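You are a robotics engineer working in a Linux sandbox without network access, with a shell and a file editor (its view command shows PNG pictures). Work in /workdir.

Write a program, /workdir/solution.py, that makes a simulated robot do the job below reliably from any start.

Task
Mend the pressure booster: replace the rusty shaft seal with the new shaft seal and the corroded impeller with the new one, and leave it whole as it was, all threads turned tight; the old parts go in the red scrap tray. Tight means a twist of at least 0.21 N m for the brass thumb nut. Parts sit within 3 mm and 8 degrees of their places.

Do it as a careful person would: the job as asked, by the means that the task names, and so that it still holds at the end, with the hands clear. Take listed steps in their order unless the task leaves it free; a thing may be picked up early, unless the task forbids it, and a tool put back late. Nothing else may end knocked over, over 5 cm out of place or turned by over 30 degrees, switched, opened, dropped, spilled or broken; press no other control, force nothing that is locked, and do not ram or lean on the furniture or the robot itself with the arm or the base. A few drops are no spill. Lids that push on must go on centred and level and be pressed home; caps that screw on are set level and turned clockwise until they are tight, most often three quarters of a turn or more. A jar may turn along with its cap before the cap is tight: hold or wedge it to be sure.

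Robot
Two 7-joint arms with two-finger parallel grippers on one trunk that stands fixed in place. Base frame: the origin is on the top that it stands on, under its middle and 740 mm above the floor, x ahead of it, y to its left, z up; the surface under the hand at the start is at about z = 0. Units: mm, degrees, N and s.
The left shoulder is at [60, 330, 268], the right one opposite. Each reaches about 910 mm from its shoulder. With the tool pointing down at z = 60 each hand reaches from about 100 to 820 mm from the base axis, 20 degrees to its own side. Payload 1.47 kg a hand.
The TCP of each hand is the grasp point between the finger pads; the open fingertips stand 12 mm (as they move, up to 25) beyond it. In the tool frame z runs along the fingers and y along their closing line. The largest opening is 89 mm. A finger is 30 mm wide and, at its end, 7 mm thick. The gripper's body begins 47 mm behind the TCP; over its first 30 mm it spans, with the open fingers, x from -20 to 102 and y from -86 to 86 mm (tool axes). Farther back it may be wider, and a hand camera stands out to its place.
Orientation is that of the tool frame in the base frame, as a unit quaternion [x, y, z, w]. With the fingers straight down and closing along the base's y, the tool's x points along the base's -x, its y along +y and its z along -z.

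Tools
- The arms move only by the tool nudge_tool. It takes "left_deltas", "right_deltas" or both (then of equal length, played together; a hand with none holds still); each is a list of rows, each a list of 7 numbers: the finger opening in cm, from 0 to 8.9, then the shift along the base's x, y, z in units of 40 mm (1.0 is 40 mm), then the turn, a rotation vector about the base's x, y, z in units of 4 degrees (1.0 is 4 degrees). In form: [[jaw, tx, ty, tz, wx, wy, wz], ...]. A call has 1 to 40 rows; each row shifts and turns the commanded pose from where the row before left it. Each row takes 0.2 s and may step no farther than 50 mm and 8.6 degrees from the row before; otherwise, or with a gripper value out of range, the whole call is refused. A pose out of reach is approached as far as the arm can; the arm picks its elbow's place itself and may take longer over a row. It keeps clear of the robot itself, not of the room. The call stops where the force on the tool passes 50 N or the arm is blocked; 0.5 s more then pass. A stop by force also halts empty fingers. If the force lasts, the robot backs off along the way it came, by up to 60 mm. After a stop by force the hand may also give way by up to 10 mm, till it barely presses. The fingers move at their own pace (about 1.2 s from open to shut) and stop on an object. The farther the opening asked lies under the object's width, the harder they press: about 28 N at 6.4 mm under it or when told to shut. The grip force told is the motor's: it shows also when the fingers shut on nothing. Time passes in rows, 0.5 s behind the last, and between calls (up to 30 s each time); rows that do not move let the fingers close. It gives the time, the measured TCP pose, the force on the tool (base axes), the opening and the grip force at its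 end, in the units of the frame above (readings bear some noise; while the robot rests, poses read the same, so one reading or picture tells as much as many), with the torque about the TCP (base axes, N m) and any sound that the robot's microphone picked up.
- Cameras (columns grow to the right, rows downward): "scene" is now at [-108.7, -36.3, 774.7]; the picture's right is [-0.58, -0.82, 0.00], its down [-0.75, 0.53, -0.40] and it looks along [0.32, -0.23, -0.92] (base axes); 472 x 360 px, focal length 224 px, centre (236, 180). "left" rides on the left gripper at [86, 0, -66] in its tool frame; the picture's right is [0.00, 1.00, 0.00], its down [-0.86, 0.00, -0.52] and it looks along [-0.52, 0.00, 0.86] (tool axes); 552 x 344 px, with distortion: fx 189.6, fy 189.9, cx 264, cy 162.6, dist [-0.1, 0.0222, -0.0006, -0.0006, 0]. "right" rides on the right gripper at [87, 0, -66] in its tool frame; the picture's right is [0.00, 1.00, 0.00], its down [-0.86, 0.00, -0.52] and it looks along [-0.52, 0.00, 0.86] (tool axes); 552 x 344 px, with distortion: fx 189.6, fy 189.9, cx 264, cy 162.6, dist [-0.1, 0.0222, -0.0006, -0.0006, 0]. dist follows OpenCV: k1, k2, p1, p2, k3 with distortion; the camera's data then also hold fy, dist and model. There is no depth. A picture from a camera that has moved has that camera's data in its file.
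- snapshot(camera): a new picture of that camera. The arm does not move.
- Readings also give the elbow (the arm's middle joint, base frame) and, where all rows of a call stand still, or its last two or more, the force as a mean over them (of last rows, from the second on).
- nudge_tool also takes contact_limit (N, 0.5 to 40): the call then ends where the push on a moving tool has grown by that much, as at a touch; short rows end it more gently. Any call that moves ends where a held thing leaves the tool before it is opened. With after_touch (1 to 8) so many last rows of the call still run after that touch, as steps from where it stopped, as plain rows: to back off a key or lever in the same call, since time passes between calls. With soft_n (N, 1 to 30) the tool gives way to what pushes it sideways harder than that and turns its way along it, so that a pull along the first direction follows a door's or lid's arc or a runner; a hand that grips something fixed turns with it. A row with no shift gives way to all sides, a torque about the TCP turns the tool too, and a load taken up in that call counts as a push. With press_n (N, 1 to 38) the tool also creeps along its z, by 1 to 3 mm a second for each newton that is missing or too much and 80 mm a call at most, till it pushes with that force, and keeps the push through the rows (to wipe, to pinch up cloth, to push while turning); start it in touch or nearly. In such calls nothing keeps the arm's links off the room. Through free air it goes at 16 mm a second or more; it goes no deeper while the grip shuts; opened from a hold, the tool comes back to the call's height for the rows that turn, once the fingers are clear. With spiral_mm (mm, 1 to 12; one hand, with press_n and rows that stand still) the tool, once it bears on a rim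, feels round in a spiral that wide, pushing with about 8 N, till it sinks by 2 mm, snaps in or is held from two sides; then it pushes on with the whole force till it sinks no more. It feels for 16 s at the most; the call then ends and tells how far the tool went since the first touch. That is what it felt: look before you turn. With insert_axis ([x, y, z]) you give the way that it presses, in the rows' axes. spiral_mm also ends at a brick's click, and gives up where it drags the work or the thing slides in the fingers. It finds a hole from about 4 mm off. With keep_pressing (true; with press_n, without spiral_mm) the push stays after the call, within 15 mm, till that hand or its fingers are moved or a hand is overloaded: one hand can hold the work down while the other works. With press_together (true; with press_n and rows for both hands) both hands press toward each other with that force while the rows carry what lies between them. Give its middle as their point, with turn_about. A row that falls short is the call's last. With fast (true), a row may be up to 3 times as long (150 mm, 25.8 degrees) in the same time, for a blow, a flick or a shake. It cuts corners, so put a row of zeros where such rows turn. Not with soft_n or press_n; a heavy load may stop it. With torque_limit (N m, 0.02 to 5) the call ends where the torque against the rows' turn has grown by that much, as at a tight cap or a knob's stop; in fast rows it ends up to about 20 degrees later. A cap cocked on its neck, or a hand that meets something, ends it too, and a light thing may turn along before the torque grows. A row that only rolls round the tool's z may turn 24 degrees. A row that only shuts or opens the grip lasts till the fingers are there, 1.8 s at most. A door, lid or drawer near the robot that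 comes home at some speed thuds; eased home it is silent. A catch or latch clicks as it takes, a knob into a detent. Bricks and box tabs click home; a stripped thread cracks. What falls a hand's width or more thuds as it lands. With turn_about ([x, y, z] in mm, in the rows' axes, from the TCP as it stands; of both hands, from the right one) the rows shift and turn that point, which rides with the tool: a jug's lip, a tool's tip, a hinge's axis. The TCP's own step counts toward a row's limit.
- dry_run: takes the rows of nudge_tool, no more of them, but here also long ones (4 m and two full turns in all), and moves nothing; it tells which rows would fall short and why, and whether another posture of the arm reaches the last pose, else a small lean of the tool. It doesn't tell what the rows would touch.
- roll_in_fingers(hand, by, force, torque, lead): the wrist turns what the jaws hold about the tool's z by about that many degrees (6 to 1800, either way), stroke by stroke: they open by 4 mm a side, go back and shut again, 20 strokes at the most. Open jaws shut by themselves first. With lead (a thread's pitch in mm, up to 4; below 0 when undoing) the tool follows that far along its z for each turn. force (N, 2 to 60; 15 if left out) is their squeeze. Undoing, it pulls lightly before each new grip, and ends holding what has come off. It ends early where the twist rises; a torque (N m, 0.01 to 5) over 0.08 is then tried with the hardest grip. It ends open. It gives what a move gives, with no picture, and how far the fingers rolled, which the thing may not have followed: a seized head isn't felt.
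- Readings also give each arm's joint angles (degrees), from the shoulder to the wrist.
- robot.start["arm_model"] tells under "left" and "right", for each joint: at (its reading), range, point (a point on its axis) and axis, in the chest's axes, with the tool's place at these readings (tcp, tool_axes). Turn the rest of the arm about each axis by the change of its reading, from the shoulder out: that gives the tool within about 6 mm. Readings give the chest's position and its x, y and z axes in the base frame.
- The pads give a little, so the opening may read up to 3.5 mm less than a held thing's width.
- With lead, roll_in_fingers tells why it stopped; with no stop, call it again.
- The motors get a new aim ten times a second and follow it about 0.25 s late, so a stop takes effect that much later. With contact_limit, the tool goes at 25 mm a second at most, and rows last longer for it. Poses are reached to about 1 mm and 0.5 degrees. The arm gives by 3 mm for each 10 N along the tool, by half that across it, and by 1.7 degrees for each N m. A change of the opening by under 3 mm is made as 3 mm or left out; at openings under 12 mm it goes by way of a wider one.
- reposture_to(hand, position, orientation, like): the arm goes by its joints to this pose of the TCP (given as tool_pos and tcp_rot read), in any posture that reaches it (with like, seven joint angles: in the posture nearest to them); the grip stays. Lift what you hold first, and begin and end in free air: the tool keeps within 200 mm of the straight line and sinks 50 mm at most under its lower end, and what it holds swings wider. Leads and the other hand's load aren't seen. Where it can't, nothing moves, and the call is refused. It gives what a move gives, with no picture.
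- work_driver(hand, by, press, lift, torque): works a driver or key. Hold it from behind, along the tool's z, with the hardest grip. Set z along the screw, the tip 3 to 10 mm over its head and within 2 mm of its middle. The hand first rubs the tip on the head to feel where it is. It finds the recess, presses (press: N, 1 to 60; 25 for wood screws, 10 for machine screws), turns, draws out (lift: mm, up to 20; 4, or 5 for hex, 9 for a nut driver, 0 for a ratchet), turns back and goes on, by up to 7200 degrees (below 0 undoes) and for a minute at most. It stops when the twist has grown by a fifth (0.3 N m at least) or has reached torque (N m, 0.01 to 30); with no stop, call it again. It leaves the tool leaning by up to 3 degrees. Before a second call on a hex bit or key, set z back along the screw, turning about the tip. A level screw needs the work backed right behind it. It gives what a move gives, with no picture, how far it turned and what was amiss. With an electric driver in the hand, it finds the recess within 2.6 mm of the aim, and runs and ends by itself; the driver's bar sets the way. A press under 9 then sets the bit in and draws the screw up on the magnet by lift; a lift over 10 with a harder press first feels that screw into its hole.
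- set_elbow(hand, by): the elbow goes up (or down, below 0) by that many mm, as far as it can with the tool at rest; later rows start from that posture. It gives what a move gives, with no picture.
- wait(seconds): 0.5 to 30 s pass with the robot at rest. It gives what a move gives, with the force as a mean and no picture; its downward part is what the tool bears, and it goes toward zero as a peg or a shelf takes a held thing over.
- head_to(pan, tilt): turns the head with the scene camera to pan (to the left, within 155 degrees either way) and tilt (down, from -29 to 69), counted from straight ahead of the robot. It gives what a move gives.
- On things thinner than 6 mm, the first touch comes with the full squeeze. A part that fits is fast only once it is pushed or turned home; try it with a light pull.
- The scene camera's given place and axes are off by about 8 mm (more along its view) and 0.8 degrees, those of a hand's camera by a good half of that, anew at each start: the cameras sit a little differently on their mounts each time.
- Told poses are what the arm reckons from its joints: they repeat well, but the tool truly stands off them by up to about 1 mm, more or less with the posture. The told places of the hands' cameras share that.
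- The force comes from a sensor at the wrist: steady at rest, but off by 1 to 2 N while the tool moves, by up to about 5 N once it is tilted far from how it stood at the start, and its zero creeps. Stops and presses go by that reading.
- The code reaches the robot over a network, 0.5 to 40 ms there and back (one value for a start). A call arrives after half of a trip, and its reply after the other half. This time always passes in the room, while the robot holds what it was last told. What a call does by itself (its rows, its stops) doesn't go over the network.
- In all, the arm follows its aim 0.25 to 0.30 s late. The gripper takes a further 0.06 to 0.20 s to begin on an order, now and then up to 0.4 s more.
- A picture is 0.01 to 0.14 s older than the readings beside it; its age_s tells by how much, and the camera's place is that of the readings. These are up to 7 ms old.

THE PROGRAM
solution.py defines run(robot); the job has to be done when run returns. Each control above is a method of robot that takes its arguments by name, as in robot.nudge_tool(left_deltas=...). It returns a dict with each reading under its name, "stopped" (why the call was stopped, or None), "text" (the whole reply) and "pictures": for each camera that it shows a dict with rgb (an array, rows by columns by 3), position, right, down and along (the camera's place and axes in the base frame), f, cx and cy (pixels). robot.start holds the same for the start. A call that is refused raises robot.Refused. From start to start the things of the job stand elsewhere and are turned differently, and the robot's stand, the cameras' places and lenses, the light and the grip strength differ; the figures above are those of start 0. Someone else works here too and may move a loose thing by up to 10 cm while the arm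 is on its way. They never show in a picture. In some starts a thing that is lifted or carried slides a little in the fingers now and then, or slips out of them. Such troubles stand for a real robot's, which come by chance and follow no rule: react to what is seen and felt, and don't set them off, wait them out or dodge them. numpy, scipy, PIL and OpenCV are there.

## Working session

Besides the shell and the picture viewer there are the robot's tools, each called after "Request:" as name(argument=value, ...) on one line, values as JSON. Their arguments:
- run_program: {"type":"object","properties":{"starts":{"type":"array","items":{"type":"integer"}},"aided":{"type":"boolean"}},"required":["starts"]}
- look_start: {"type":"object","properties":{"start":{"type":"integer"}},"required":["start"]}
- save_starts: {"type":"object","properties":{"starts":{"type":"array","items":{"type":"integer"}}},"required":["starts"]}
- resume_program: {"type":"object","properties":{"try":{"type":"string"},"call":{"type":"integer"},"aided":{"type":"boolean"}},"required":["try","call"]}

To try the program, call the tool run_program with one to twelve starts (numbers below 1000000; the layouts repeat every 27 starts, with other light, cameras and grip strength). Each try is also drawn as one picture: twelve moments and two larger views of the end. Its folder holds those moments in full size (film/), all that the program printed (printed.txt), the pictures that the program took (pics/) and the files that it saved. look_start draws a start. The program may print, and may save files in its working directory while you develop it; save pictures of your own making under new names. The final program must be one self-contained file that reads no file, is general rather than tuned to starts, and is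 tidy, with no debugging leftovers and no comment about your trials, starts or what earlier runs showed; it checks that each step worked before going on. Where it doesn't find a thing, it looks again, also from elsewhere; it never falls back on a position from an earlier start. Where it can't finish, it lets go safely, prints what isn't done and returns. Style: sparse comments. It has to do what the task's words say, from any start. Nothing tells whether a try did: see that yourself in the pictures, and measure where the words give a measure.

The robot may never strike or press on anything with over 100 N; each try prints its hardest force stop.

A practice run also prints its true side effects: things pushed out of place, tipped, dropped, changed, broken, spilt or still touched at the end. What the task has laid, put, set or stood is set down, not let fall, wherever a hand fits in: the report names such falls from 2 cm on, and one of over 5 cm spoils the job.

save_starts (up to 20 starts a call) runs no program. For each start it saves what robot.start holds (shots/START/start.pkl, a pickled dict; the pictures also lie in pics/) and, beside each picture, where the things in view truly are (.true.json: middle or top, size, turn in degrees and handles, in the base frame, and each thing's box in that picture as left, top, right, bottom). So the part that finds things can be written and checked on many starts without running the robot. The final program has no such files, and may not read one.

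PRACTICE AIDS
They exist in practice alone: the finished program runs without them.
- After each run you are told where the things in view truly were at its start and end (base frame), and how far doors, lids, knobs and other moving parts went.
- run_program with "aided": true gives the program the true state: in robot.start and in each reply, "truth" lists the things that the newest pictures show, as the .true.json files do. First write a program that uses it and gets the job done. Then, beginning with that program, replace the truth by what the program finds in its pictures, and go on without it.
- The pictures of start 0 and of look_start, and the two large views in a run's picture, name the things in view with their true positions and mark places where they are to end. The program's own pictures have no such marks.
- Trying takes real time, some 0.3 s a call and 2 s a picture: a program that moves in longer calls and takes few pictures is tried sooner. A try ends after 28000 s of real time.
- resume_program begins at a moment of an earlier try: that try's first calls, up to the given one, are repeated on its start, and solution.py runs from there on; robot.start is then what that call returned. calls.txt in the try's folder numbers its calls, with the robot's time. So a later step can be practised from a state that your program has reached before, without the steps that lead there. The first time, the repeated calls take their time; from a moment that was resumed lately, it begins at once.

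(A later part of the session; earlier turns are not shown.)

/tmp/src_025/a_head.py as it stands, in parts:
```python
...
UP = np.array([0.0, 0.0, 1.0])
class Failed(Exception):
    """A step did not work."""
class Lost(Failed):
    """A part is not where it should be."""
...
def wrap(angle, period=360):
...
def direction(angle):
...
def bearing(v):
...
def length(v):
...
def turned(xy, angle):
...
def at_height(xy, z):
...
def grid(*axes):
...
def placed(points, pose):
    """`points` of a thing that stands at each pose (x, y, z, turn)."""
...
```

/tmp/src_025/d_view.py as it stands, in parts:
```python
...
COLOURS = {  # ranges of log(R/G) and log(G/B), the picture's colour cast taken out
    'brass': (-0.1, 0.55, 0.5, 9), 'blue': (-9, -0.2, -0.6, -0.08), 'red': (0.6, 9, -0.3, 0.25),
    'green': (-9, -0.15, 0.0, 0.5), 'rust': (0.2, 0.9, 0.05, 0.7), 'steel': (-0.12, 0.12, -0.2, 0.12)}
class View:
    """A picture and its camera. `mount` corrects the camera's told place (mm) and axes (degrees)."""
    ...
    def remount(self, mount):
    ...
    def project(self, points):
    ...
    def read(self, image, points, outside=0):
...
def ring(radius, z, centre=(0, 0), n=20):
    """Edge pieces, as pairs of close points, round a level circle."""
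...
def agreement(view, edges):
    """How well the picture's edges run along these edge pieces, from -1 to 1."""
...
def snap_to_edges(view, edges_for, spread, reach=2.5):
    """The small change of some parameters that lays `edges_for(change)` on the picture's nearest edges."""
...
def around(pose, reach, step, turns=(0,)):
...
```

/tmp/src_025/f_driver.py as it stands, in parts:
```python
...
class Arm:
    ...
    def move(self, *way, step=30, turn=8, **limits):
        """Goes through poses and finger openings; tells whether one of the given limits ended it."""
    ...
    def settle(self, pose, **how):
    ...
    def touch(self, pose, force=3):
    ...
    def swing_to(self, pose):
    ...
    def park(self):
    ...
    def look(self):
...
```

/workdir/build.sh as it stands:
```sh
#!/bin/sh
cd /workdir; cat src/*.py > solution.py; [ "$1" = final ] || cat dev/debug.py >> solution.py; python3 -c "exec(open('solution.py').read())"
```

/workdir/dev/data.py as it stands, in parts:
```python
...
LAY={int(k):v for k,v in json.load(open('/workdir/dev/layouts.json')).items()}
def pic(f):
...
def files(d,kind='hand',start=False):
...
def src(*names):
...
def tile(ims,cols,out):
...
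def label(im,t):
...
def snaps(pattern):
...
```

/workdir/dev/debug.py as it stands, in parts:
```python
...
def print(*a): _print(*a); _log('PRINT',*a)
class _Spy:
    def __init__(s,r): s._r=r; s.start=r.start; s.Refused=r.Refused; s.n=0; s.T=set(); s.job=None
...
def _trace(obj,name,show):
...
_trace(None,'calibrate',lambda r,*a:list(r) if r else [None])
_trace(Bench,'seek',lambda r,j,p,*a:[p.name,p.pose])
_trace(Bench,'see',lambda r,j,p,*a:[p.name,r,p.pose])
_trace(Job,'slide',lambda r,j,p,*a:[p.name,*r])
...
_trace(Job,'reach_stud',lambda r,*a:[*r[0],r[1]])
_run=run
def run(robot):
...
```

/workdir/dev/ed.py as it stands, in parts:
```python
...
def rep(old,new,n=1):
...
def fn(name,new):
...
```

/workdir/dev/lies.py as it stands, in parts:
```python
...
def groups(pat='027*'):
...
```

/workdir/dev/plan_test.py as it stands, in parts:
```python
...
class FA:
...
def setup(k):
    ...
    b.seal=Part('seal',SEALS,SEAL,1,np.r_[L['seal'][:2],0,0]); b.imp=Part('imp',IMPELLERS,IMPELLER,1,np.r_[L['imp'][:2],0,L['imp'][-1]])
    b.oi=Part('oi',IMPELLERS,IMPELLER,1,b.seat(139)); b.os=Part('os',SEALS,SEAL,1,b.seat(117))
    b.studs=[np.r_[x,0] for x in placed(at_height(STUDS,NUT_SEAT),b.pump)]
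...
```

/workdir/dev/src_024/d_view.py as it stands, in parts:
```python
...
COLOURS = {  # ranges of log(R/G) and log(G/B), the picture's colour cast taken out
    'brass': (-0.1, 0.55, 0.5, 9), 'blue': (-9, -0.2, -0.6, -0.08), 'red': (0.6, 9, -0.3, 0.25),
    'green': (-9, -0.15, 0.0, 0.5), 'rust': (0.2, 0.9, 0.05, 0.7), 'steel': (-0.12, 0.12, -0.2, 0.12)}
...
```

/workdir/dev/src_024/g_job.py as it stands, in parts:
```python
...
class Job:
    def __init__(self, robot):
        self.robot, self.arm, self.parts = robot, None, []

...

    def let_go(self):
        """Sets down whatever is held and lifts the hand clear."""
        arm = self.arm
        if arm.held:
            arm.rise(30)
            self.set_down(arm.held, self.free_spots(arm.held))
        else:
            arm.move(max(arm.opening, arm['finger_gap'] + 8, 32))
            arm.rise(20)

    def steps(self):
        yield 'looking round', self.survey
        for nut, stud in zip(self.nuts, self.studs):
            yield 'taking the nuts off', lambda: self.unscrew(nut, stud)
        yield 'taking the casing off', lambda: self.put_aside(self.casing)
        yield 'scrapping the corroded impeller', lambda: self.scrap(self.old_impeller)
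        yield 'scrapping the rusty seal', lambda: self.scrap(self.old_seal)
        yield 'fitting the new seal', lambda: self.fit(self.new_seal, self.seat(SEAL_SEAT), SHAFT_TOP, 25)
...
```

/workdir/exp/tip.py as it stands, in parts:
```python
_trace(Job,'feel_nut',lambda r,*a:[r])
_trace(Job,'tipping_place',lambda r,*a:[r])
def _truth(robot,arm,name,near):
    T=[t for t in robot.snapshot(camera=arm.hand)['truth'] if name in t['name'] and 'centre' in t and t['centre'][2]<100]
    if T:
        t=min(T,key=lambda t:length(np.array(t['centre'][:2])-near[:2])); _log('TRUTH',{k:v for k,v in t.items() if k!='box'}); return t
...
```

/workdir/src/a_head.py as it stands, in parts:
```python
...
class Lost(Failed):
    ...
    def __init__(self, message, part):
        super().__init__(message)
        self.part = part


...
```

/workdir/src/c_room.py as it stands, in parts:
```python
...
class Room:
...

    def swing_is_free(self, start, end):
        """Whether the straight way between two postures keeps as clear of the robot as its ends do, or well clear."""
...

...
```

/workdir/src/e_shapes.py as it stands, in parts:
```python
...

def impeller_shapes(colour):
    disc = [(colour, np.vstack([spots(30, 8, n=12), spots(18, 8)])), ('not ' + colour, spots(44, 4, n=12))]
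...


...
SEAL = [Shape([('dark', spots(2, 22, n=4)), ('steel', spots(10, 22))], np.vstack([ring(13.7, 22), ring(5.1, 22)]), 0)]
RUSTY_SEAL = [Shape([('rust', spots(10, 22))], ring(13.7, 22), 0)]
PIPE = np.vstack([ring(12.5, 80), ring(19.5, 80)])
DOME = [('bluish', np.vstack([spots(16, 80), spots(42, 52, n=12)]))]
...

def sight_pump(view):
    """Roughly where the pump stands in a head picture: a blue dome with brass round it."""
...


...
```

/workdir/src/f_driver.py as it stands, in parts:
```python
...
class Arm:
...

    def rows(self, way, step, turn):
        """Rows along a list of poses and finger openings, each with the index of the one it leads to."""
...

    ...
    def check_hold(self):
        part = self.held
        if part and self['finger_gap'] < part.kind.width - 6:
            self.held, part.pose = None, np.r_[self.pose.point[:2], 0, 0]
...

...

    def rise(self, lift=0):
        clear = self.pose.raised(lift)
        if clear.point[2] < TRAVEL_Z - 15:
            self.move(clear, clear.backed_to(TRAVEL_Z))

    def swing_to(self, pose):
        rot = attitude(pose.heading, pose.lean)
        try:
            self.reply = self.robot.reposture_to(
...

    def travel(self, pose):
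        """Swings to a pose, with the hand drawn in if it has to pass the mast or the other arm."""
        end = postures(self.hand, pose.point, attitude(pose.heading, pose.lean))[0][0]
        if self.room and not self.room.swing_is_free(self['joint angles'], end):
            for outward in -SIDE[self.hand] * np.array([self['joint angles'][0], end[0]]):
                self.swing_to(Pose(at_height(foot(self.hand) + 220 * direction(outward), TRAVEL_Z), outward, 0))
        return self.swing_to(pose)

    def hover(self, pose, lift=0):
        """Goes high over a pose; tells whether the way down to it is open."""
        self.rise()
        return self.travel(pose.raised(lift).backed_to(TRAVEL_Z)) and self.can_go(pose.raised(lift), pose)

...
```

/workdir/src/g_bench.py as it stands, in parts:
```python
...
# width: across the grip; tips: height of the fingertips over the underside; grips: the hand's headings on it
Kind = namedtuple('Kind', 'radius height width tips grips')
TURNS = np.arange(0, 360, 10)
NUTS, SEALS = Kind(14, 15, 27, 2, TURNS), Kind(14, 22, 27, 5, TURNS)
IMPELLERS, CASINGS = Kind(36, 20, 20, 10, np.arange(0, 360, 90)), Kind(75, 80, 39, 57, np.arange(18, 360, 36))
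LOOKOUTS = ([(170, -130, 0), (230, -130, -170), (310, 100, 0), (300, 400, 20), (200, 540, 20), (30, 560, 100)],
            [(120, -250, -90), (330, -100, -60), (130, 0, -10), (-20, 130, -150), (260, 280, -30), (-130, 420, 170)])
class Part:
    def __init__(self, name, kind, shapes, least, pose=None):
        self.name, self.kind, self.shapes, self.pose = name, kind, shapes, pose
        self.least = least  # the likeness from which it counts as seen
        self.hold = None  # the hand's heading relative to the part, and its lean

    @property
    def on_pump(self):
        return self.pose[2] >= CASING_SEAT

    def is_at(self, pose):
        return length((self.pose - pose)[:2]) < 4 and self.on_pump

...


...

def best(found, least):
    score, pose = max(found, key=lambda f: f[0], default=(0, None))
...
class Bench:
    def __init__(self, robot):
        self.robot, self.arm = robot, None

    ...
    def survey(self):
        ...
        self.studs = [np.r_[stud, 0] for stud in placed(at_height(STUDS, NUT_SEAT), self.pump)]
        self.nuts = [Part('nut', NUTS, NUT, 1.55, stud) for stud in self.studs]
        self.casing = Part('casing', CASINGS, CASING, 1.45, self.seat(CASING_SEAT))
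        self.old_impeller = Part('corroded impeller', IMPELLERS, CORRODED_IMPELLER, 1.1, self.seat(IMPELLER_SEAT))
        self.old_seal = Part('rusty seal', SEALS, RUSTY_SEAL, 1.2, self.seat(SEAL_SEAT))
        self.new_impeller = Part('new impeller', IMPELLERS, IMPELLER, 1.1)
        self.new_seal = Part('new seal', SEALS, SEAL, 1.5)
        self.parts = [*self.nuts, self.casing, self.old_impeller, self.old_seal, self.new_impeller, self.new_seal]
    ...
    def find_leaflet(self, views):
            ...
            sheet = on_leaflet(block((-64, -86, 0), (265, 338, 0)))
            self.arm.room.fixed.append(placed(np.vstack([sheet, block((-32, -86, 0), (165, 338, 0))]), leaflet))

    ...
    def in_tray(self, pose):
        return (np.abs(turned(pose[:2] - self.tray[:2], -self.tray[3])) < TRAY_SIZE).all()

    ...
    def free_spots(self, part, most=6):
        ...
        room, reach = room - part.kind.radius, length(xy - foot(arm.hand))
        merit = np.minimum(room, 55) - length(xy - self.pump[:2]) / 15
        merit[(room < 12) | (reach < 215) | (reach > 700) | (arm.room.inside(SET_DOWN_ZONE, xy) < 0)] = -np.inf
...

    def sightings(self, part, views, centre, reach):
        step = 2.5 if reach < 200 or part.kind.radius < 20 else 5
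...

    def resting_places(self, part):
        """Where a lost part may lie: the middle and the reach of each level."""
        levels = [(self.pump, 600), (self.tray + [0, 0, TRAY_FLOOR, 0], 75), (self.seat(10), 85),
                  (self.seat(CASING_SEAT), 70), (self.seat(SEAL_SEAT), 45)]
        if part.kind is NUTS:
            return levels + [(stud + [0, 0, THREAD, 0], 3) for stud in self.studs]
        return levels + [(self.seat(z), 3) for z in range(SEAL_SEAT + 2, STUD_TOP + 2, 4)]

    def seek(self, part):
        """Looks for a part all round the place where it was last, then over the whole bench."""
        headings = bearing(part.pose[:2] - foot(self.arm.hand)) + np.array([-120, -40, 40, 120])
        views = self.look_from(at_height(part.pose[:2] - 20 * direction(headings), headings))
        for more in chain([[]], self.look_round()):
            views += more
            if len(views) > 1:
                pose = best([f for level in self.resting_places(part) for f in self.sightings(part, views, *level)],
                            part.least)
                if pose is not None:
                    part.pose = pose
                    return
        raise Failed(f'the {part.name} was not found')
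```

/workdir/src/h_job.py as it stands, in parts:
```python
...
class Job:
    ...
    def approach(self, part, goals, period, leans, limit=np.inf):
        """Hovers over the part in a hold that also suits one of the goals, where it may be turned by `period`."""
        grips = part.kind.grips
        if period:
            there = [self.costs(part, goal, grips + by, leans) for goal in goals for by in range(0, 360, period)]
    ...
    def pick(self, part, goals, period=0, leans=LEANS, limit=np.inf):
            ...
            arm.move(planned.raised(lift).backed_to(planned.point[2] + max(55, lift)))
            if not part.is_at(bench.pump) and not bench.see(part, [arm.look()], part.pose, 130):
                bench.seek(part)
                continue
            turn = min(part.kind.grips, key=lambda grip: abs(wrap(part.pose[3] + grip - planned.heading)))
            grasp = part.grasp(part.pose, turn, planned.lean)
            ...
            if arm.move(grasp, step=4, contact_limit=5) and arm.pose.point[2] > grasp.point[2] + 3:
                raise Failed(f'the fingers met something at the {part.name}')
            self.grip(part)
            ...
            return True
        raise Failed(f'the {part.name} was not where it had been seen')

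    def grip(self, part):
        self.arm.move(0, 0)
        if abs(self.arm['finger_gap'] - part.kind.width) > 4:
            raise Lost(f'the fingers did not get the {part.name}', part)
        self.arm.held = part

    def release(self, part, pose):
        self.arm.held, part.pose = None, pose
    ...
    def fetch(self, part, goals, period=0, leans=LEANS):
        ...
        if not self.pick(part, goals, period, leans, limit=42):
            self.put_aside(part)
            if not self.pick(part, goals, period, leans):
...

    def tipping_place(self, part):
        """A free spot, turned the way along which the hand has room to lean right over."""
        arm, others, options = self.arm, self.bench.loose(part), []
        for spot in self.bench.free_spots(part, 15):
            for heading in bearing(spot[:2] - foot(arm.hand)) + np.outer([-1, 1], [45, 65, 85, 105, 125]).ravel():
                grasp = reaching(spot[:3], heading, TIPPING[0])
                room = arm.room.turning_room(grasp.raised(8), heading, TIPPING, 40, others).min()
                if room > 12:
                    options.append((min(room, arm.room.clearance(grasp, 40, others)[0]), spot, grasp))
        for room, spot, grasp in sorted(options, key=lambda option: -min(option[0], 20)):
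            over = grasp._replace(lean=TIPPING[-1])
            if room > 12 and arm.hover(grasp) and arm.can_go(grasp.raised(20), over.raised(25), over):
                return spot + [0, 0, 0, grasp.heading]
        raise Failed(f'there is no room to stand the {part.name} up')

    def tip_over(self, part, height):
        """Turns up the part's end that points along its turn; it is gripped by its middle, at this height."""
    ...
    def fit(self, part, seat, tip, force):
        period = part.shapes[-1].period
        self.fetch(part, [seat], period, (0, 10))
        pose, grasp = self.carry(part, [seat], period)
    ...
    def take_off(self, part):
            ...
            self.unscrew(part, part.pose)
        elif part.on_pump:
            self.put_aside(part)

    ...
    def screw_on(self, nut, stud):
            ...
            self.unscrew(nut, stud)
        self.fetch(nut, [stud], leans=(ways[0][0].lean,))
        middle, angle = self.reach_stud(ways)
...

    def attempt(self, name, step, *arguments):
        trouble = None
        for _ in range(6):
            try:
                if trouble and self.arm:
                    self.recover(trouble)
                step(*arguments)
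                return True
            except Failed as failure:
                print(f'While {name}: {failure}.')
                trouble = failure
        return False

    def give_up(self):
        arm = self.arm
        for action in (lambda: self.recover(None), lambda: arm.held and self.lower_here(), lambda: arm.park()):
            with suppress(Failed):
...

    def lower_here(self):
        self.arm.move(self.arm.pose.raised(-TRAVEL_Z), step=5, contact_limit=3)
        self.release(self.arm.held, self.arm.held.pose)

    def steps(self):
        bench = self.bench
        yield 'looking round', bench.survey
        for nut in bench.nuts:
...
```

```bash
cd /workdir
cat > /tmp/s.py <<'E'
import sys; sys.path.insert(0,'dev')
from lies import *
from multiprocessing import Pool
exec(src())
COLOURS['brass']=(-0.12,0.55,0.28,9)
np.set_printoptions(precision=0,suppress=True,linewidth=200)
def V(s): return View(pic(s['file']),np.array(s['mount']))
def lying(colour,rims):
    inner=np.vstack([arch(r-3,0.8*x)[::2,0] for r,x in rims])
    return Shape([(colour,np.vstack([spots(5,20),spots(10,13)]))],ring(0,0,n=1),0),Shape([(colour,inner)],np.vstack([arch(*r) for r in rims]),360)
LI={'nut':{0:NUT,180:[Shape([('brass',spots(10,10))],np.vstack([ring(13.3,10),ring(7.3,15,n=12),ring(4.3,15,n=12)]),0)],90:lying('brass',[(13.3,5),(13.3,-5),(7.3,-10)])},
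 'new seal':{0:SEAL,90:lying('steel',[(13.7,-11),(13.7,-6),(12.5,0),(13.7,5),(13.7,11)])}}
def f(g):
    if g['part'] not in LI: return ''
    c=np.r_[g['t']['centre'][:2],0,0]; out=[g['run'][9:],g['part'],g['t']['tilt']]
    for key,reach in (('close',15),('high',15)):
        vs=list(map(V,g[key]))
        if not vs: continue
        for tilt,sh in LI[g['part']].items():
            poses=around(c,12,2,np.arange(0,sh[-1].period or 1,10)); s=likeness(vs,sh[-1],poses,min(3,len(vs)))
            poses=around(poses[s.argmax()],2,0.5,np.arange(-6,7,3)); s=likeness(vs,sh[-1],poses,min(3,len(vs))); p=poses[s.argmax()]
            out.append('%d:%.2f'%(tilt,s.max())+(' %s'%np.r_[(p-c)[:2],wrap(p[3]-g['pose'][3]),wrap(p[3]-g['t']['yaw']-90,180)] if tilt==90==g['t']['tilt'] else ''))
        out.append('|')
    return ' '.join(map(str,out))
G=groups()
for s in snaps('025*'):
    if s['part']=='nut' and 'pick.look' in s['where']:
        T=[t for t in s['truth'] if 'nut' in t['name'] and np.hypot(*(np.array(t['centre'][:2])-s['pose'][:2]))<15 and t['centre'][2]<20]
        if T: G.append(dict(run=s['run'],part='nut',t=T[0],close=[s],high=[],pose=np.zeros(4)))
with Pool(2) as P: R=P.map(f,G)
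print('\n'.join(R[:17])); import re
D=[(int(r.split()[2]),*map(float,re.findall(r':(\S+)',r))) for r in R[17:]]; D=np.array(D); np.set_printoptions(precision=2)
U=D[D[:,0]<5]; print(len(U),np.sort(U[:,1])[:5],np.sort(U[:,1]-U[:,2])[:5],np.sort(U[:,1]-U[:,3])[:5],D[D[:,0]>5])
E
OMP_NUM_THREADS=1 python3 /tmp/s.py
```

```text
105 nut 90 0:1.27 180:1.03 90:1.57 [   2.    2. -177.    1.] | 0:1.00 180:0.90 90:1.09 [  3.   2. 176.  -6.] |
105 nut 180 0:1.83 180:1.76 90:1.15 | 0:1.82 180:1.85 90:1.17 |
105 new seal 90 0:1.04 90:1.49 [-0.  2. -2. -2.] | 0:1.45 90:1.25 [0. 1. 1. 1.] |

111 new seal 90 0:0.93 90:1.53 [   0.   -2. -180.    0.] | 0:1.41 90:1.26 [-0. -2. -3. -3.] |
111 new seal 180 0:1.87 90:1.19 | 0:1.93 90:1.22 |
116 nut 90 0:1.25 180:1.05 90:1.64 [  -3.    0. -177.    2.] | 0:1.16 180:0.99 90:1.09 [ -3.  -1. 180.  -1.] |
81 nut 90 0:1.29 180:1.08 90:1.61 [   0.    0. -176.    4.] | 0:1.17 180:0.92 90:1.07 [ 2. -2. -9. -9.] |
83 nut 90 0:1.34 180:1.02 90:1.65 [  0.  -0. 177.  -2.] | 0:1.08 180:0.95 90:1.13 [  0.  -0. 177.  -2.] |
83 nut 180 0:1.81 180:1.80 90:1.11 | 0:1.85 180:1.83 90:1.15 |
83 new seal 90 0:1.03 90:1.37 [  4.  -2. 179.  -1.] | 0:1.49 90:1.26 [ 11.  -4. -14. -14.] |
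83 new seal 180 0:1.88 90:1.16 | 0:1.91 90:1.22 |
83 new seal 90 0:0.76 90:1.51 [-2.  0. 89. -1.] | 0:1.50 90:1.27 [-14.   2.  95.   5.] |
83 nut 90 0:1.37 180:1.14 90:1.51 [  2.   2. -89.   1.] | 0:1.05 180:0.88 90:1.10 [  1.   2. -85.   5.] |
88 nut 90 0:1.28 180:1.17 90:1.70 [  -2.   -2. -179.    1.] | 0:1.16 180:0.95 90:1.13 [  -2.   -1. -179.    1.] |
88 nut 180 0:1.65 180:1.76 90:1.08 | 0:1.87 180:1.85 90:1.20 |
88 new seal 180 0:1.90 90:1.20 | 0:1.80 90:1.35 |
53 [1.85 1.87 1.87 1.88 1.88] [0.2  0.22 0.23 0.23 0.24] [0.21 0.29 0.32 0.32 0.33] [[180.     1.87   1.84   1.49]
 [180.     1.84   1.79   1.58]
 [180.     1.79   1.81   1.49]]
```

```bash
cd /workdir && cat > /tmp/s2.py <<'E'
import sys; sys.path.insert(0,'dev')
from lies import *
exec(src())
COLOURS['brass']=(-0.12,0.55,0.28,9)
np.set_printoptions(precision=2,suppress=True,linewidth=220)
def V(s): return View(pic(s['file']),np.array(s['mount']))
D=[]
for g in groups():
    if g['part']=='nut' and g['t']['tilt']==180:
        vs=list(map(V,g['close'])); p=best(search(vs,NUT,np.r_[g['t']['centre'][:2],0,0],6,2,3),0)
        def err(k,r0,z0):
            R=grid(np.arange(r0-1.5,r0+1.6,.25),np.arange(z0-4,z0+4,.5)).reshape(-1,2)
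            s=[np.mean([v.read(v.slope,placed(ring(r,z,n=40)[:,0],p)).mean()*agreement(v,placed(ring(r,z),p)) for v in vs]) for r,z in R]
            return R[np.argmax(s)],np.mean([agreement(v,placed(ring(*R[np.argmax(s)]),p)) for v in vs]).round(2)
        print(err(0,13.3,11),err(1,7.5,15),err(2,4,15)); D.append((vs,p))
U=[]
for s in snaps('025*')[::3]:
    if s['part']=='nut' and 'pick.look' in s['where']:
        T=[t for t in s['truth'] if 'nut' in t['name'] and np.hypot(*(np.array(t['centre'][:2])-s['pose'][:2]))<15 and t['centre'][2]<20 and t['tilt']<5]
        if T: v=V(s); U.append(([v],best(search([v],NUT,np.r_[T[0]['centre'][:2],0,0],6,2,1),0)))
for X in (D,U):
    A=np.array([[np.mean([agreement(v,placed(ring(r,15),p)) for v in vs]) for r in np.arange(6,11,.5)] for vs,p in X]); print(A.min(0),A.max(0))
E
OMP_NUM_THREADS=1 python3 /tmp/s2.py
```

```text
(array([13.3, 12. ]), np.float32(0.83)) (array([ 6., 13.]), np.float32(0.67)) (array([ 3.75, 16.  ]), np.float32(0.91))
(array([13.55, 11.5 ]), np.float32(0.89)) (array([ 6., 12.]), np.float32(0.69)) (array([ 4. , 15.5]), np.float32(0.87))
(array([13.8,  9.5]), np.float32(0.85)) (array([ 6.25, 11.  ]), np.float32(0.66)) (array([ 4.25, 14.  ]), np.float32(0.87))
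[0.66 0.61 0.46 0.49 0.44 0.34 0.37 0.49 0.57 0.62] [0.77 0.66 0.64 0.57 0.57 0.58 0.55 0.54 0.62 0.65]
[ 0.28  0.12  0.03 -0.01 -0.03 -0.06 -0.05 -0.02 -0.01  0.07] [0.76 0.59 0.45 0.27 0.12 0.08 0.13 0.24 0.35 0.46]
```

```bash
cd /workdir && cat > /tmp/s2.py <<'E'
import sys; sys.path.insert(0,'dev')
from lies import *
import collections
exec(src())
COLOURS['brass']=(-0.12,0.55,0.28,9)
np.set_printoptions(precision=2,suppress=True,linewidth=220)
def V(s): return View(pic(s['file']),np.array(s['mount']))
R=collections.defaultdict(list); ims=[]
for s in snaps('02[457]*'):
    if s['part']=='nut' and 'slide' in s['where']:
        hp=np.array(s['hand'][0]); T=[t for t in s['truth'] if 'nut' in t['name'] and length(t['centre']-hp)<20]
        if not T: continue
        v=V(s); part=Part('nut',NUTS,NUT,1); sh=NUT[0]
        nom=np.r_[hp-part.grasp(np.zeros(4),*s['hold']).point,0]
        poses=nom+grid([0],[0],np.arange(-16,4,.5),[0]).reshape(-1,4); p=poses[likeness([v],sh,poses).argmax()]
        p=p+snap_to_edges(v,lambda c:placed(sh.edges,p+c),[.3,1,3,3])
        key=(T[0]['tilt']>90,s['hold'][1]); R[key].append([agreement(v,placed(ring(r,15),p)) for r in (7.3,8,8.5,9)])
        if len(R[key])<=(4 if key[0] else 2): ims.append(label(cv2.resize(cv2.getRectSubPix(cv2.imread(s['file']),(70,70),tuple(map(float,v.project(p[:3]+8*UP)))),(140,140),interpolation=2),str(key)))
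for k,v in sorted(R.items()): v=np.sort(v,0); print(k,len(v),v[0],v[-2:].ravel())
tile(ims,10,'v/a.png')
E
OMP_NUM_THREADS=1 python3 /tmp/s2.py
```

```text
(False, 0) 90 [-0.11 -0.15 -0.17 -0.13] [0.25 0.23 0.21 0.21 0.28 0.24 0.23 0.22]
(False, 10) 13 [0.09 0.04 0.01 0.01] [0.24 0.13 0.18 0.2  0.25 0.17 0.21 0.27]
(False, 18) 4 [0.16 0.05 0.04 0.08] [0.19 0.15 0.12 0.14 0.2  0.15 0.14 0.15]
(True, 0) 2 [0.09 0.33 0.43 0.48] [0.09 0.33 0.43 0.48 0.18 0.41 0.52 0.5 ]
```

View /workdir/v/a.png

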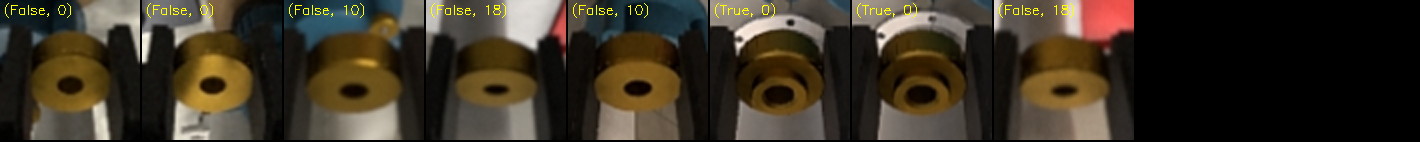

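```bash
cd /workdir && python3 - <<'E'
s=open('/tmp/s2.py').read()
s=s.replace("[agreement(v,placed(ring(r,15),p)) for r in (7.3,8,8.5,9)]","meas(v,nom,p,s['hand'][1])")
s=s.replace("R=coll","""INV=Shape([('brass',spots(10,10.5))],np.vstack([ring(13.3,10.5),ring(7.3,15),ring(4.3,15,n=12)]),0)
def meas(v,nom,p,h):
    poses=nom+grid(np.arange(-3,3.1,.75),np.arange(-3,3.1,.75),np.arange(-10,4,.5),[0]).reshape(-1,4)
    a,b=(agreement(v,placed(sh.edges,poses)).max() for sh in (NUT[0],INV))
    return [b-a,10*np.median(v.read(v.slope,placed(spots(8,15,n=24),p))),10*np.mean(v.read(v.slope,placed(spots(8,15,n=24),p)))]
R=coll""")
open('/tmp/s2.py','w').write(s)
E
OMP_NUM_THREADS=1 python3 /tmp/s2.py
```

```text
(False, 0) 90 [-0.5   0.12  0.13] [-0.31  0.46  0.51 -0.26  0.54  0.56]
(False, 10) 13 [-0.44  0.11  0.13] [-0.38  0.21  0.23 -0.37  0.28  0.3 ]
(False, 18) 4 [-0.46  0.18  0.19] [-0.41  0.23  0.23 -0.38  0.25  0.3 ]
(True, 0) 2 [0.24 2.31 2.07] [0.24 2.31 2.07 0.25 2.38 2.14]
```

```bash
cd /workdir && python3 - <<'E'
import sys; sys.path.insert(0,'dev')
from ed import *
rep("'brass': (-0.1, 0.55, 0.5, 9)","'brass': (-0.12, 0.55, 0.3, 9)")
# shapes
rep('''def impeller_shapes(colour):''','''def lying_shape(colour, rims):
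    inner = np.vstack([arch(radius - 3, 0.8 * x)[::2, 0] for radius, x in rims])
    return Shape([(colour, inner)], np.vstack([arch(*rim) for rim in rims]), 360)


def impeller_shapes(colour):''')
rep('''RUSTY_SEAL = [Shape([('rust', spots(10, 22))], ring(13.7, 22), 0)]
''','''RUSTY_SEAL = [Shape([('rust', spots(10, 22))], SEAL[0].edges, 0)]
SEAL_RIMS = (13.7, -11), (13.7, -6), (12.5, 0), (13.7, 5), (13.7, 11)
LYING_SEAL, LYING_RUSTY_SEAL = lying_shape('steel', SEAL_RIMS), lying_shape('rust', SEAL_RIMS)
LYING_NUT = lying_shape('brass', [(13.3, 5), (13.3, -5), (7.3, -10)])
''')
rep('''def sight_pump(view):''','''def match(views, shape, places):
    """The best (score, pose) of a shape, turned any way, at about one of these places."""
    votes = min(len(views), 3)
    poses = (places[:, None] + around(0, 0, 1, np.arange(0, shape.period or 1, 10))).reshape(-1, 4)
    poses = around(poses[likeness(views, shape, poses, votes).argmax()], 1.5, 0.5, np.arange(-6, 7, 2))
    fit = likeness(views, shape, poses, 2)
    return fit.max(), poses[fit.argmax()]


def nut_is_inverted(view, pose):
    """Its top is plain; its underside has a collar."""
    return np.median(view.read(view.slope, placed(spots(8, 15, n=24), pose))) > 0.085


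def seal_is_inverted(view, pose):
    """Its lower rim is evenly light; its upper one is of steel and mirrors the dark fingers."""
    facing = 13.5 * direction(bearing(view.eye - pose[:3]) + np.arange(-55, 56, 5)) + pose[:2]
    lower, upper = (view.read(view.level.mean(2), at_height(facing, pose[2] + z)) for z in (2, 19))
    return lower.mean() - 2 * lower.std() < upper.mean() - 2 * upper.std()


def sight_pump(view):''')
# room, arm
fn('swing_is_free','''
    def swing_is_free(self, start, end, laden):
        """Whether the straight way between two postures keeps well clear of all, or as clear as its ends do."""
        way = np.linspace(start, end, 40)
        centres, radii = balls(self.hand, way, 89)
        things = cKDTree(np.vstack(self.tall)).query(centres, distance_upper_bound=200)[0]
        room = (np.minimum(things, self.inside(WORK_ZONE, centres) + 25) - radii)[:, len(LINK_BALLS[1]):]
        if laden:  # a load stays over the bench
            room = np.c_[room, self.inside(SET_DOWN_ZONE, link_frames(self.hand, way)[1]) + 70]
        return (room > np.minimum(room[[0, -1]].min(0) - 8, 50)).all()
''')
fn('travel','''
    def travel(self, pose):
        """Swings to a pose, with the hand drawn in if something is in the way."""
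        end = postures(self.hand, pose.point, attitude(pose.heading, pose.lean))[0][0]
        if self.room and not self.room.swing_is_free(self['joint angles'], end, self.held):
            for outward in -SIDE[self.hand] * np.array([self['joint angles'][0], end[0]]):
                self.swing_to(Pose(at_height(foot(self.hand) + 195 * direction(outward), TRAVEL_Z), outward, 0))
        return self.swing_to(pose)
''')
fn('rise','''
    def rise(self, lift=0):
        clear = self.pose.raised(lift)
        if clear.point[2] < self.travel_z - 10:
            self.move(clear, clear.backed_to(self.travel_z))
        elif lift:
            self.move(clear)
''')
rep("self.travel(pose.raised(lift).backed_to(TRAVEL_Z))","self.travel(pose.raised(lift).backed_to(self.travel_z))")
rep('''    def rows(self, way, step, turn):''','''    @property
    def travel_z(self):
        return self.held.kind.carried_at if self.held else TRAVEL_Z

    def rows(self, way, step, turn):''')
rep("if part and self['finger_gap'] < part.kind.width - 6:","if part and self['finger_gap'] < 10:")
# parts
rep("'radius height width tips grips')","'radius height width tips grips carried_at is_inverted', defaults=[None])")
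rep('''TURNS = np.arange(0, 360, 10)
NUTS, SEALS = Kind(14, 15, 27, 2, TURNS), Kind(14, 22, 27, 5, TURNS)
IMPELLERS, CASINGS = Kind(36, 20, 20, 10, np.arange(0, 360, 90)), Kind(75, 80, 39, 57, np.arange(18, 360, 36))
''','''TURNS, QUARTERS = np.arange(0, 360, 10), np.arange(0, 360, 90)
NUTS = Kind(14, 15, 27, 2, TURNS, 265, nut_is_inverted)
SEALS = Kind(14, 22, 27, 5, TURNS, 270, seal_is_inverted)
IMPELLERS = Kind(36, 20, 20, 10, QUARTERS, 275)
CASINGS = Kind(75, 80, 39, 57, np.arange(18, 360, 36), TRAVEL_Z)
''')
rep('''    def __init__(self, name, kind, shapes, least, pose=None):
        self.name, self.kind, self.shapes, self.pose = name, kind, shapes, pose
''','''    def __init__(self, name, kind, shapes, lying_shape, least, pose=None):
        self.name, self.kind, self.shapes, self.lying_shape, self.pose = name, kind, shapes, lying_shape, pose
        self.lost = self.strayed = self.lying = False
''')
rep('''    def is_at(self, pose):''','''    @property
    def grips(self):
        return QUARTERS if self.lying else self.kind.grips

    def is_at(self, pose):''')
rep("NUTS, NUT, 1.55","NUTS, NUT, LYING_NUT, 1.55"); rep("CASINGS, CASING, 1.45","CASINGS, CASING, None, 1.45")
rep("CORRODED_IMPELLER, 1.1, self","CORRODED_IMPELLER, None, 1.1, self"); rep("SEALS, RUSTY_SEAL, 1.2","SEALS, RUSTY_SEAL, LYING_RUSTY_SEAL, 1.3")
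rep("IMPELLERS, IMPELLER, 1.1","IMPELLERS, IMPELLER, None, 1.1"); rep("SEALS, SEAL, 1.5","SEALS, SEAL, LYING_SEAL, 1.5")
rep('''        super().__init__(message)
        self.part = part
''','''        super().__init__(message)
        part.lost = True
''')
rep('''            self.arm.room.fixed.append(placed(np.vstack([sheet, block((-32, -86, 0), (165, 338, 0))]), leaflet))''',
'''            for clouds in (self.arm.room.fixed, self.arm.room.tall):
                clouds.append(placed(np.vstack([sheet, block((-32, -86, 0), (165, 338, 0))]), leaflet))''')
rep('''        return (np.abs(turned(pose[:2] - self.tray[:2], -self.tray[3])) < TRAY_SIZE).all()''','''        return within(pose, self.tray, TRAY_SIZE)''')
rep('''def best(found, least):''','''def within(places, pose, half_size):
    return (np.abs(turned(places[..., :2] - pose[:2], -pose[3])) < half_size).all(-1)


def best(found, least):''')
fn('sightings','''
    def sightings(self, part, views, centre, reach, tries=4):
        step = 2.5 if reach < 200 or part.kind.radius < 20 else 5
        others = [p for p in self.parts if p is not part and p.pose is not None and not p.is_at(self.pump)]
        found = search(views, part.shapes, centre, reach, step, min(len(views), 2), tries)
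        return [(score, pose) for score, pose in found
                if all(length((pose - p.pose)[:3]) > min(p.kind.radius + 4, 50) for p in others)]
''')
fn('resting_places','''
    def resting_places(self, part):
        """Where a lost part may lie: the middle and the reach of each level."""
        levels = [(self.pump, 600), (self.seat(SEAL_SEAT - 2), 72)]
        for other, rise in ((self.casing, 52), (self.old_impeller, 10), (self.new_impeller, 10)):
            if other is not part:
                levels.append((other.pose + [0, 0, rise, 0], min(other.kind.radius, 52)))
        if part.kind is NUTS:
            return levels + [(stud + [0, 0, THREAD, 0], 3) for stud in self.studs]
        return levels + [(self.seat(z), 3) for z in range(SEAL_SEAT + 2, STUD_TOP + 2, 4)]

    def examine(self, part, place):
        """Looks closely whether and how the part lies near a place."""
        views, places = self.look_closely(part, place), []
        for centre, reach in self.resting_places(part):
            near = around(np.r_[place[:2], centre[2], 0], 16, 2)
            places.append(near[(length((near - centre)[:, :2]) < 1.45 * reach) & (abs(centre[2] - place[2]) < 15)])
        places = np.vstack(places)
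        places[:, 2] = np.max([places[:, 2], TRAY_FLOOR * self.in_tray(places), 10 * within(places, self.pump, 80)], 0)
        fits = [match(views, shape, places) for shape in (part.shapes[-1], part.lying_shape) if shape and views]
        pose = best(fits, min(part.least, 1.3))
        if pose is not None:
            part.pose, part.lying, part.lost, part.strayed = pose, pose is not fits[0][1], False, True
        return not part.lost
''')
fn('seek','''
    def seek(self, part):
        """Looks for a part all round the place where it was last, then over the whole bench."""
        headings = bearing(part.pose[:2] - foot(self.arm.hand)) + np.array([-120, -40, 40, 120])
        views = self.look_from(at_height(part.pose[:2] - 20 * direction(headings), headings))
        ruled_out = np.vstack(self.arm.room.fixed)
        ruled_out = ruled_out[(ruled_out[:, 2] < 55) & ~within(ruled_out, self.pump, 90)] * [1, 1, 0]
        for more in chain([[]], self.look_round()):
            views += more
            found = [f for level in self.resting_places(part) if views for f in self.sightings(part, views, *level, 12)]
            for _ in range(3):
                place = best([f for f in found if length(ruled_out - f[1][:3]).min() > 9], 0.7)
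                if place is None:
                    break
                if self.examine(part, place):
                    return
                ruled_out = np.vstack([ruled_out, place[:3]])
        raise Failed(f'the {part.name} was not found')
''')
# job
rep("        grips = part.kind.grips\n","        grips = part.grips\n")
rep('''            if not part.is_at(bench.pump) and not bench.see(part, [arm.look()], part.pose, 130):
                bench.seek(part)
                continue
            turn = min(part.kind.grips,''','''            if not (part.is_at(bench.pump) or part.lying or bench.see(part, [arm.look()], part.pose, 130)):
                raise Lost(f'the {part.name} is not where it was', part)
            turn = min(part.grips,''')
rep("raise Failed(f'the fingers met something at the {part.name}')","raise Lost(f'the fingers met something at the {part.name}', part)")
rep("raise Failed(f'the {part.name} was not where it had been seen')","raise Lost(f'the {part.name} is not where it was', part)")
fn('grip','''
    def grip(self, part):
        self.arm.move(0, 0)
        if not (10 if part.lying else part.kind.width - 4) < self.arm['finger_gap'] < part.kind.width + 4:
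            raise Lost(f'the fingers did not get the {part.name}', part)
        self.arm.held = part
''')
fn('put_aside','''
    def take_up(self, part):
        """Takes the part in a hold that suits the free spots, and gives these."""
        places = self.bench.free_spots(part)
        if not self.pick(part, places):
            raise Failed(f'there is no room for the hand at the {part.name}')
        return places

    def put_aside(self, part):
        self.set_down(part, self.take_up(part))
''')
fn('slide','''
    def in_hand(self, part, view):
        """The pose that the held part should have and the one that it has."""
        hand, shape = self.arm.pose, part.shapes[-1]
        nominal = np.r_[hand.point - part.grasp(np.zeros(4), *part.hold).point, hand.heading - part.hold[0]]
        turns = np.arange(-12, 13) if part.kind is CASINGS else [0]
        poses = nominal + grid([0], [0], np.arange(-16, 4, 0.5), turns).reshape(-1, 4)
        pose = poses[likeness([view], shape._replace(spots=shape.spots[:1]), poses).argmax()]
        return nominal, pose + snap_to_edges(view, lambda c: placed(shape.edges, pose + c), [0.3, 1, 3, 3])

    def slide(self, part):
        """How far the held part has sunk and turned in the fingers."""
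        if part.lying:
            return 0, 0
        nominal, pose = self.in_hand(part, self.arm.look())
        return nominal[2] - pose[2], (pose[3] - nominal[3]) * (part.kind is CASINGS)

    def holds_inverted(self, part):
        view = self.arm.look()
        return part.kind.is_inverted(view, self.in_hand(part, view)[1])
''')
fn('tipping_place','''
    def tipping_place(self, part):
        """A free spot for the held part, turned the way along which the hand has room to lean right over."""
        arm, others = self.arm, self.bench.loose(part)
        for spot in sorted(self.bench.free_spots(part, 20), key=lambda spot: length(spot[:2] - part.pose[:2])):
            for heading in bearing(spot[:2] - foot(arm.hand)) + np.outer([85, 65, 105, 45, 125], [-1, 1]).ravel():
                place, grasp = spot + [0, 0, 0, heading], reaching(spot[:3], heading, TIPPING[0])
                over = grasp.raised(8)._replace(lean=TIPPING[-1])
                if (arm.room.turning_room(grasp.raised(8), heading, TIPPING, 40, others).min() > 15
                        and arm.room.clearance(grasp, 40, others)[0] > 15
                        and arm.room.clearance(part.grasp(place, *part.hold), 40, others)[0] > 15
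                        and arm.hover(grasp) and arm.can_go(grasp.raised(20), over.raised(20), over)):
                    return place
        raise Failed(f'there is no room to stand the {part.name} up')
''')
fn('tip_over','''
    def tip_over(self, part):
        """Rolls an inverted part onto its side, or a lying one onto its end."""
        arm, heading, height = self.arm, part.pose[3], 13 if part.lying else part.kind.height - 10
        grasp = reaching(at_height(part.pose[:2] + 3 * direction(heading), max(0, height - 10)), heading, TIPPING[0])
        arm.settle(grasp.raised(30))
        arm.touch(grasp)
        self.grip(part)
        part.hold = 0, TIPPING[0]
        middle = attitude(heading, TIPPING[0]).inv().apply(at_height(part.pose, height) - arm.pose.point)
        over = Pose(at_height(part.pose, 8) - attitude(heading, TIPPING[-1]).apply(middle), heading, TIPPING[-1])
        arm.move(arm.pose.raised(20), over.raised(25), turn=4)
        arm.touch(over)
        self.release(part, part.pose)
        part.lying = not part.lying
        arm.move(over.raised(45), grasp.raised(40))

    def fetch_upright(self, part, goal, period, leans):
        """Like fetch; a part that has fallen over is first stood up."""
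        for _ in range(4):
            if part.lying:
                self.take_up(part)
            else:
                self.fetch(part, [goal], period, leans)
                if not (part.strayed and part.kind.is_inverted and self.holds_inverted(part)):
                    return
            self.set_down(part, [self.tipping_place(part)], 360)
            if self.arm.hover(reaching(part.pose[:3], part.pose[3], TIPPING[0])):
                for _ in range(1 if part.lying else 2):
                    self.tip_over(part)
        raise Lost(f'the {part.name} does not stand the right way up', part)
''')
rep("self.fetch(part, [seat], period, (0, 10))","self.fetch_upright(part, seat, period, (0, 10))")
rep("self.fetch(nut, [stud], leans=(ways[0][0].lean,))","self.fetch_upright(nut, stud, 0, [ways[0][0].lean])")
rep('''        elif part.on_pump:
            self.put_aside(part)''','''        elif part.on_pump or self.bench.in_tray(part.pose):
            self.put_aside(part)''')
fn('recover','''
    def let_go(self):
        """Sets down whatever is held and lifts the hand clear."""
        arm = self.arm
        if arm.held:
            arm.rise(60 * (arm.pose.point[2] < 230))
            self.set_down(arm.held, self.bench.free_spots(arm.held))
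        else:
            arm.move(max(arm.opening, arm['finger_gap'] + 8, 36))
            arm.rise(20 * (arm.pose.point[2] < 230))

    def recover(self):
        self.let_go()
        for part in self.bench.parts:
            if part.lost:
                self.bench.seek(part)
''')
fn('attempt','''
    def attempt(self, name, step, *arguments):
        troubles = []
        while len(troubles) < 12 and not any(troubles.count(t) > 3 for t in troubles if 'slipped' not in t):
            try:
                if troubles and self.arm:
                    self.recover()
                step(*arguments)
                return True
            except Failed as failure:
                print(f'While {name}: {failure}.')
                troubles.append(str(failure))
        return False
''')
rep("for action in (lambda: self.recover(None), lambda: arm.held and self.lower_here(), lambda: arm.park()):","for action in (self.let_go, self.lower_here, self.arm.park):")
rep('''    def give_up(self):
        arm = self.arm
''','''    def give_up(self):
''')
fn('lower_here','''
    def lower_here(self):
        arm = self.arm
        if arm.held:
            arm.move(arm.pose.raised(-TRAVEL_Z), step=5, contact_limit=3)
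            self.release(arm.held, arm.held.pose)
''')
rep("self.robot, self.arm = robot, None","self.robot, self.arm, self.parts = robot, None, []")
rep("merit = np.minimum(room, 55) - length(xy - self.pump[:2]) / 15","merit = np.minimum(room, 50) - length(xy - self.pump[:2]) / 10")
s=open('dev/plan_test.py').read().replace(",1,np",",None,1,np").replace(",1,b.seat",",None,1,b.seat").replace("NUT,1)","NUT,None,1)"); open('dev/plan_test.py','w').write(s)
s=open('dev/debug.py').read().replace("_run=run","""_trace(Job,'feel_nut',lambda r,*a:[r])
_trace(Job,'tipping_place',lambda r,*a:[r])
_trace(Job,'holds_inverted',lambda r,*a:[r])
_trace(None,'match',lambda r,v,sh,*a:[len(v),sh.period,'%.2f'%r[0],r[1]])
_run=run""").replace("[p.name,p.pose])\n_trace(Bench,'see'","[p.name,p.pose,p.lying])\n_trace(Bench,'see'"); open('dev/debug.py','w').write(s)
E
./build.sh; grep -n "0.3, 1, 3, 3" src/*.py; cat dev/find_test.py
```

```text
src/h_job.py:122:        return nominal, pose + snap_to_edges(view, lambda c: placed(shape.edges, pose + c), [0.3, 1, 3, 3])
import sys,time; sys.path.insert(0,'/workdir/dev')
from data import *
exec(src('a','b','c','d','e'))
np.set_printoptions(precision=0,suppress=True,linewidth=170)
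M={int(k):np.array(v) for k,v in json.load(open('/workdir/dev/mounts.json')).items()}
for s in range(27):
    L=LAY[s]; V=[View(pic(f),M[s]) for f in files(L['dir'])]; c=np.array([*L['pump'][:2],0,0]); out=[s]; t=time.time()
    for k,sh,reach,step in (('leaf',LEAFLET,480,8),('tray',TRAY,540,12),('imp',impeller_shapes('brass'),480,5),('seal',SEAL,480,2.5)):
        if not L[k]: continue
        tr=np.array([*L[k][:2],0,L[k][2]+(90 if k in('leaf','tray') else 0)])
        if k=='leaf': tr[:2]+=turned(np.array([-96.5+32,-126]),tr[3])
        f=search(V,sh,c,reach,step,2)
        if not f: out+=[k,'none']; continue
        d=f[0][1]-tr
        out+=['|',k,'%.2f/%.2f'%(f[0][0],max([a for a,p in f if length(p[:2]-f[0][1][:2])>60]+[0])),'%d,%d'%(d[0],d[1]),'%d'%wrap(d[3],sh[-1].period or 1)]
    print(*out,round(time.time()-t,1))
```

```bash
cd /workdir && python3 - <<'E'
import sys; sys.path.insert(0,'dev')
from ed import *
rep("[0.3, 1, 3, 3]","[0.5, 0.5, 3, 3]")
rep('''        levels = [(self.pump, 600), (self.seat(SEAL_SEAT - 2), 72)]
        for other, rise in ((self.casing, 52), (self.old_impeller, 10), (self.new_impeller, 10)):
            if other is not part:
                levels.append((other.pose + [0, 0, rise, 0], min(other.kind.radius, 52)))
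''','''        levels = [(self.pump, 600), (self.seat(SEAL_SEAT - 2), 72), (self.casing.pose + [0, 0, 52, 0], 52)]
''')
E
cat > dev/survey_test.py <<'E'
import sys; sys.path.insert(0,'/workdir/dev')
from data import *
from multiprocessing import Pool
exec(src())
def f(d):
    k=int(d.split('start')[1])%27; L=LAY[k]; out=[d[5:]]
    P=[sight_pump(View(pic(x))) for x in files(d,'scene',True)[:1]]
    if P[0] is not None and length(P[0][:2]-L['pump'][:2])>30: out.append('HEAD %s'%P[0])
    if P[0] is None: out.append('nohead')
    V=[View(pic(x)) for x in files(d)[:9]]; c=np.array([*L['pump'][:2],0,0])
    r=calibrate(V[:4],c+[8,-8,0,0])
    if not r: return out+['NOCAL'],None
    for v in V: v.remount(r[0])
    row=[length(r[1][:2]-c[:2])]
    for key,sh in (('imp',IMPELLER),):
        F=sorted(search(V,sh,c,500,5,2),key=lambda f:-f[0]); t=np.array(L[key][:2])
        row+=[max([s for s,p in F if length(p[:2]-t)<10]+[0]),max([s for s,p in F if length(p[:2]-t)>50]+[0])]
    return out,row
D=[os.path.relpath(d,'/workdir') for d in sorted(glob.glob('/workdir/runs/02[012457]*'))]
with Pool(2) as P: R=P.map(f,D)
print([o for o,r in R if len(o)>1]); A=np.sort([r for o,r in R if r],0); np.set_printoptions(precision=2,suppress=True); print(len(A),A[:3].T,A[-4:].T)
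E
time OMP_NUM_THREADS=1 python3 dev/survey_test.py
```

```text
[]
57 [[0.15 0.22 0.25]
 [1.47 1.49 1.5 ]
 [0.46 0.52 0.52]] [[1.38 1.46 1.69 1.73]
 [1.75 1.75 1.75 1.76]
 [0.87 0.88 0.89 0.91]]
real	1m5.445s
user	1m52.716s
sys	0m3.455s
```

```bash
cd /workdir && cat > dev/seek_test.py <<'E'
import sys; sys.path.insert(0,'/workdir/dev')
from lies import *
from plan_test import *
from multiprocessing import Pool
np.set_printoptions(precision=0,suppress=True,linewidth=200)
def V(s): return View(pic(s['file']),np.array(s['mount']))
def f(g):
    j,b=setup(int(g['run'][9:])%27); t=np.array(g['t']['centre']); log=[]
    T=[x for s in g['high'] for x in s['truth'] if 'centre' in x and length(x['centre']-t)>10]
    def at(n,z=100): return next((np.r_[x['centre'][:2],0,0] for x in T if n in x['name'] and x['centre'][2]<z),np.r_[900.,900,0,0])
    b.casing=Part('casing',CASINGS,CASING,None,1.45,b.seat(112))
    P={'nut':Part('nut',NUTS,NUT,LYING_NUT,1.55,at('nut')),'new seal':Part('s',SEALS,SEAL,LYING_SEAL,1.5,at('new shaft')),'new impeller':Part('i',IMPELLERS,IMPELLER,None,1.1,at('new imp'))}
    b.parts=[*P.values(),b.casing]+[Part('nut',NUTS,NUT,None,1,x) for x in b.studs[1:]]
    part=P[g['part']]; part.pose=g['pose']; part.lost=True
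    b.look_from=lambda p:list(map(V,g['high'])); b.look_round=lambda:[]
    def lc(part,place): log.append(place[:3]-t*[1,1,0]); return list(map(V,g['close'])) if length(place[:2]-t[:2])<40 else []
    b.look_closely=lc; t0=time.time()
    try: b.seek(part)
    except Failed as e: log.append(e)
    return ' '.join(map(str,[g['run'][9:],g['part'],g['t']['tilt'],*log,'=>',part.lying,part.pose[:3]-t*[1,1,0],round(time.time()-t0)]))
with Pool(2) as P: print('\n'.join(P.map(f,groups())))
E
time OMP_NUM_THREADS=1 python3 dev/seek_test.py
```

```text
105 nut 90 [-506.  361.    0.] [1. 3. 0.] => True [2. 2. 0.] 1
105 nut 180 [1. 1. 0.] => False [0. 0. 0.] 1
105 new seal 90 [ 6. -6.  0.] => True [0. 2. 0.] 2
105 new impeller 180 [1. 0. 0.] => False [ 1. -0.  0.] 2
111 new seal 90 [ -1. -10.   0.] => True [-0. -3.  0.] 2
111 new seal 180 [-0. -2.  0.] => False [-0. -2.  0.] 2
116 nut 90 [-2. -2.  0.] => True [-2.  1.  0.] 1
81 nut 90 [-2.  0.  0.] => True [0. 0. 0.] 1
83 nut 90 [-1. -1.  0.] => True [0. 0. 0.] 1
83 nut 180 [-2. -1.  0.] => False [-1.  0.  0.] 1
83 new seal 90 [ 0. 11.  0.] => True [-1. -0.  0.] 2
83 new seal 180 [-1.  0.  0.] => False [-1.  0.  0.] 2
83 new seal 90 [1. 8. 0.] => True [-1. -0.  0.] 2
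83 nut 90 [1. 4. 0.] => True [1. 1. 0.] 1
88 nut 90 [-3. -1.  0.] => True [-2. -2.  0.] 1
88 nut 180 [-0.  0.  0.] => False [-2. -1.  0.] 1
88 new seal 180 [-0. -0.  0.] => False [-1. -1.  0.] 2
real	0m14.481s
user	0m24.481s
sys	0m0.984s
```

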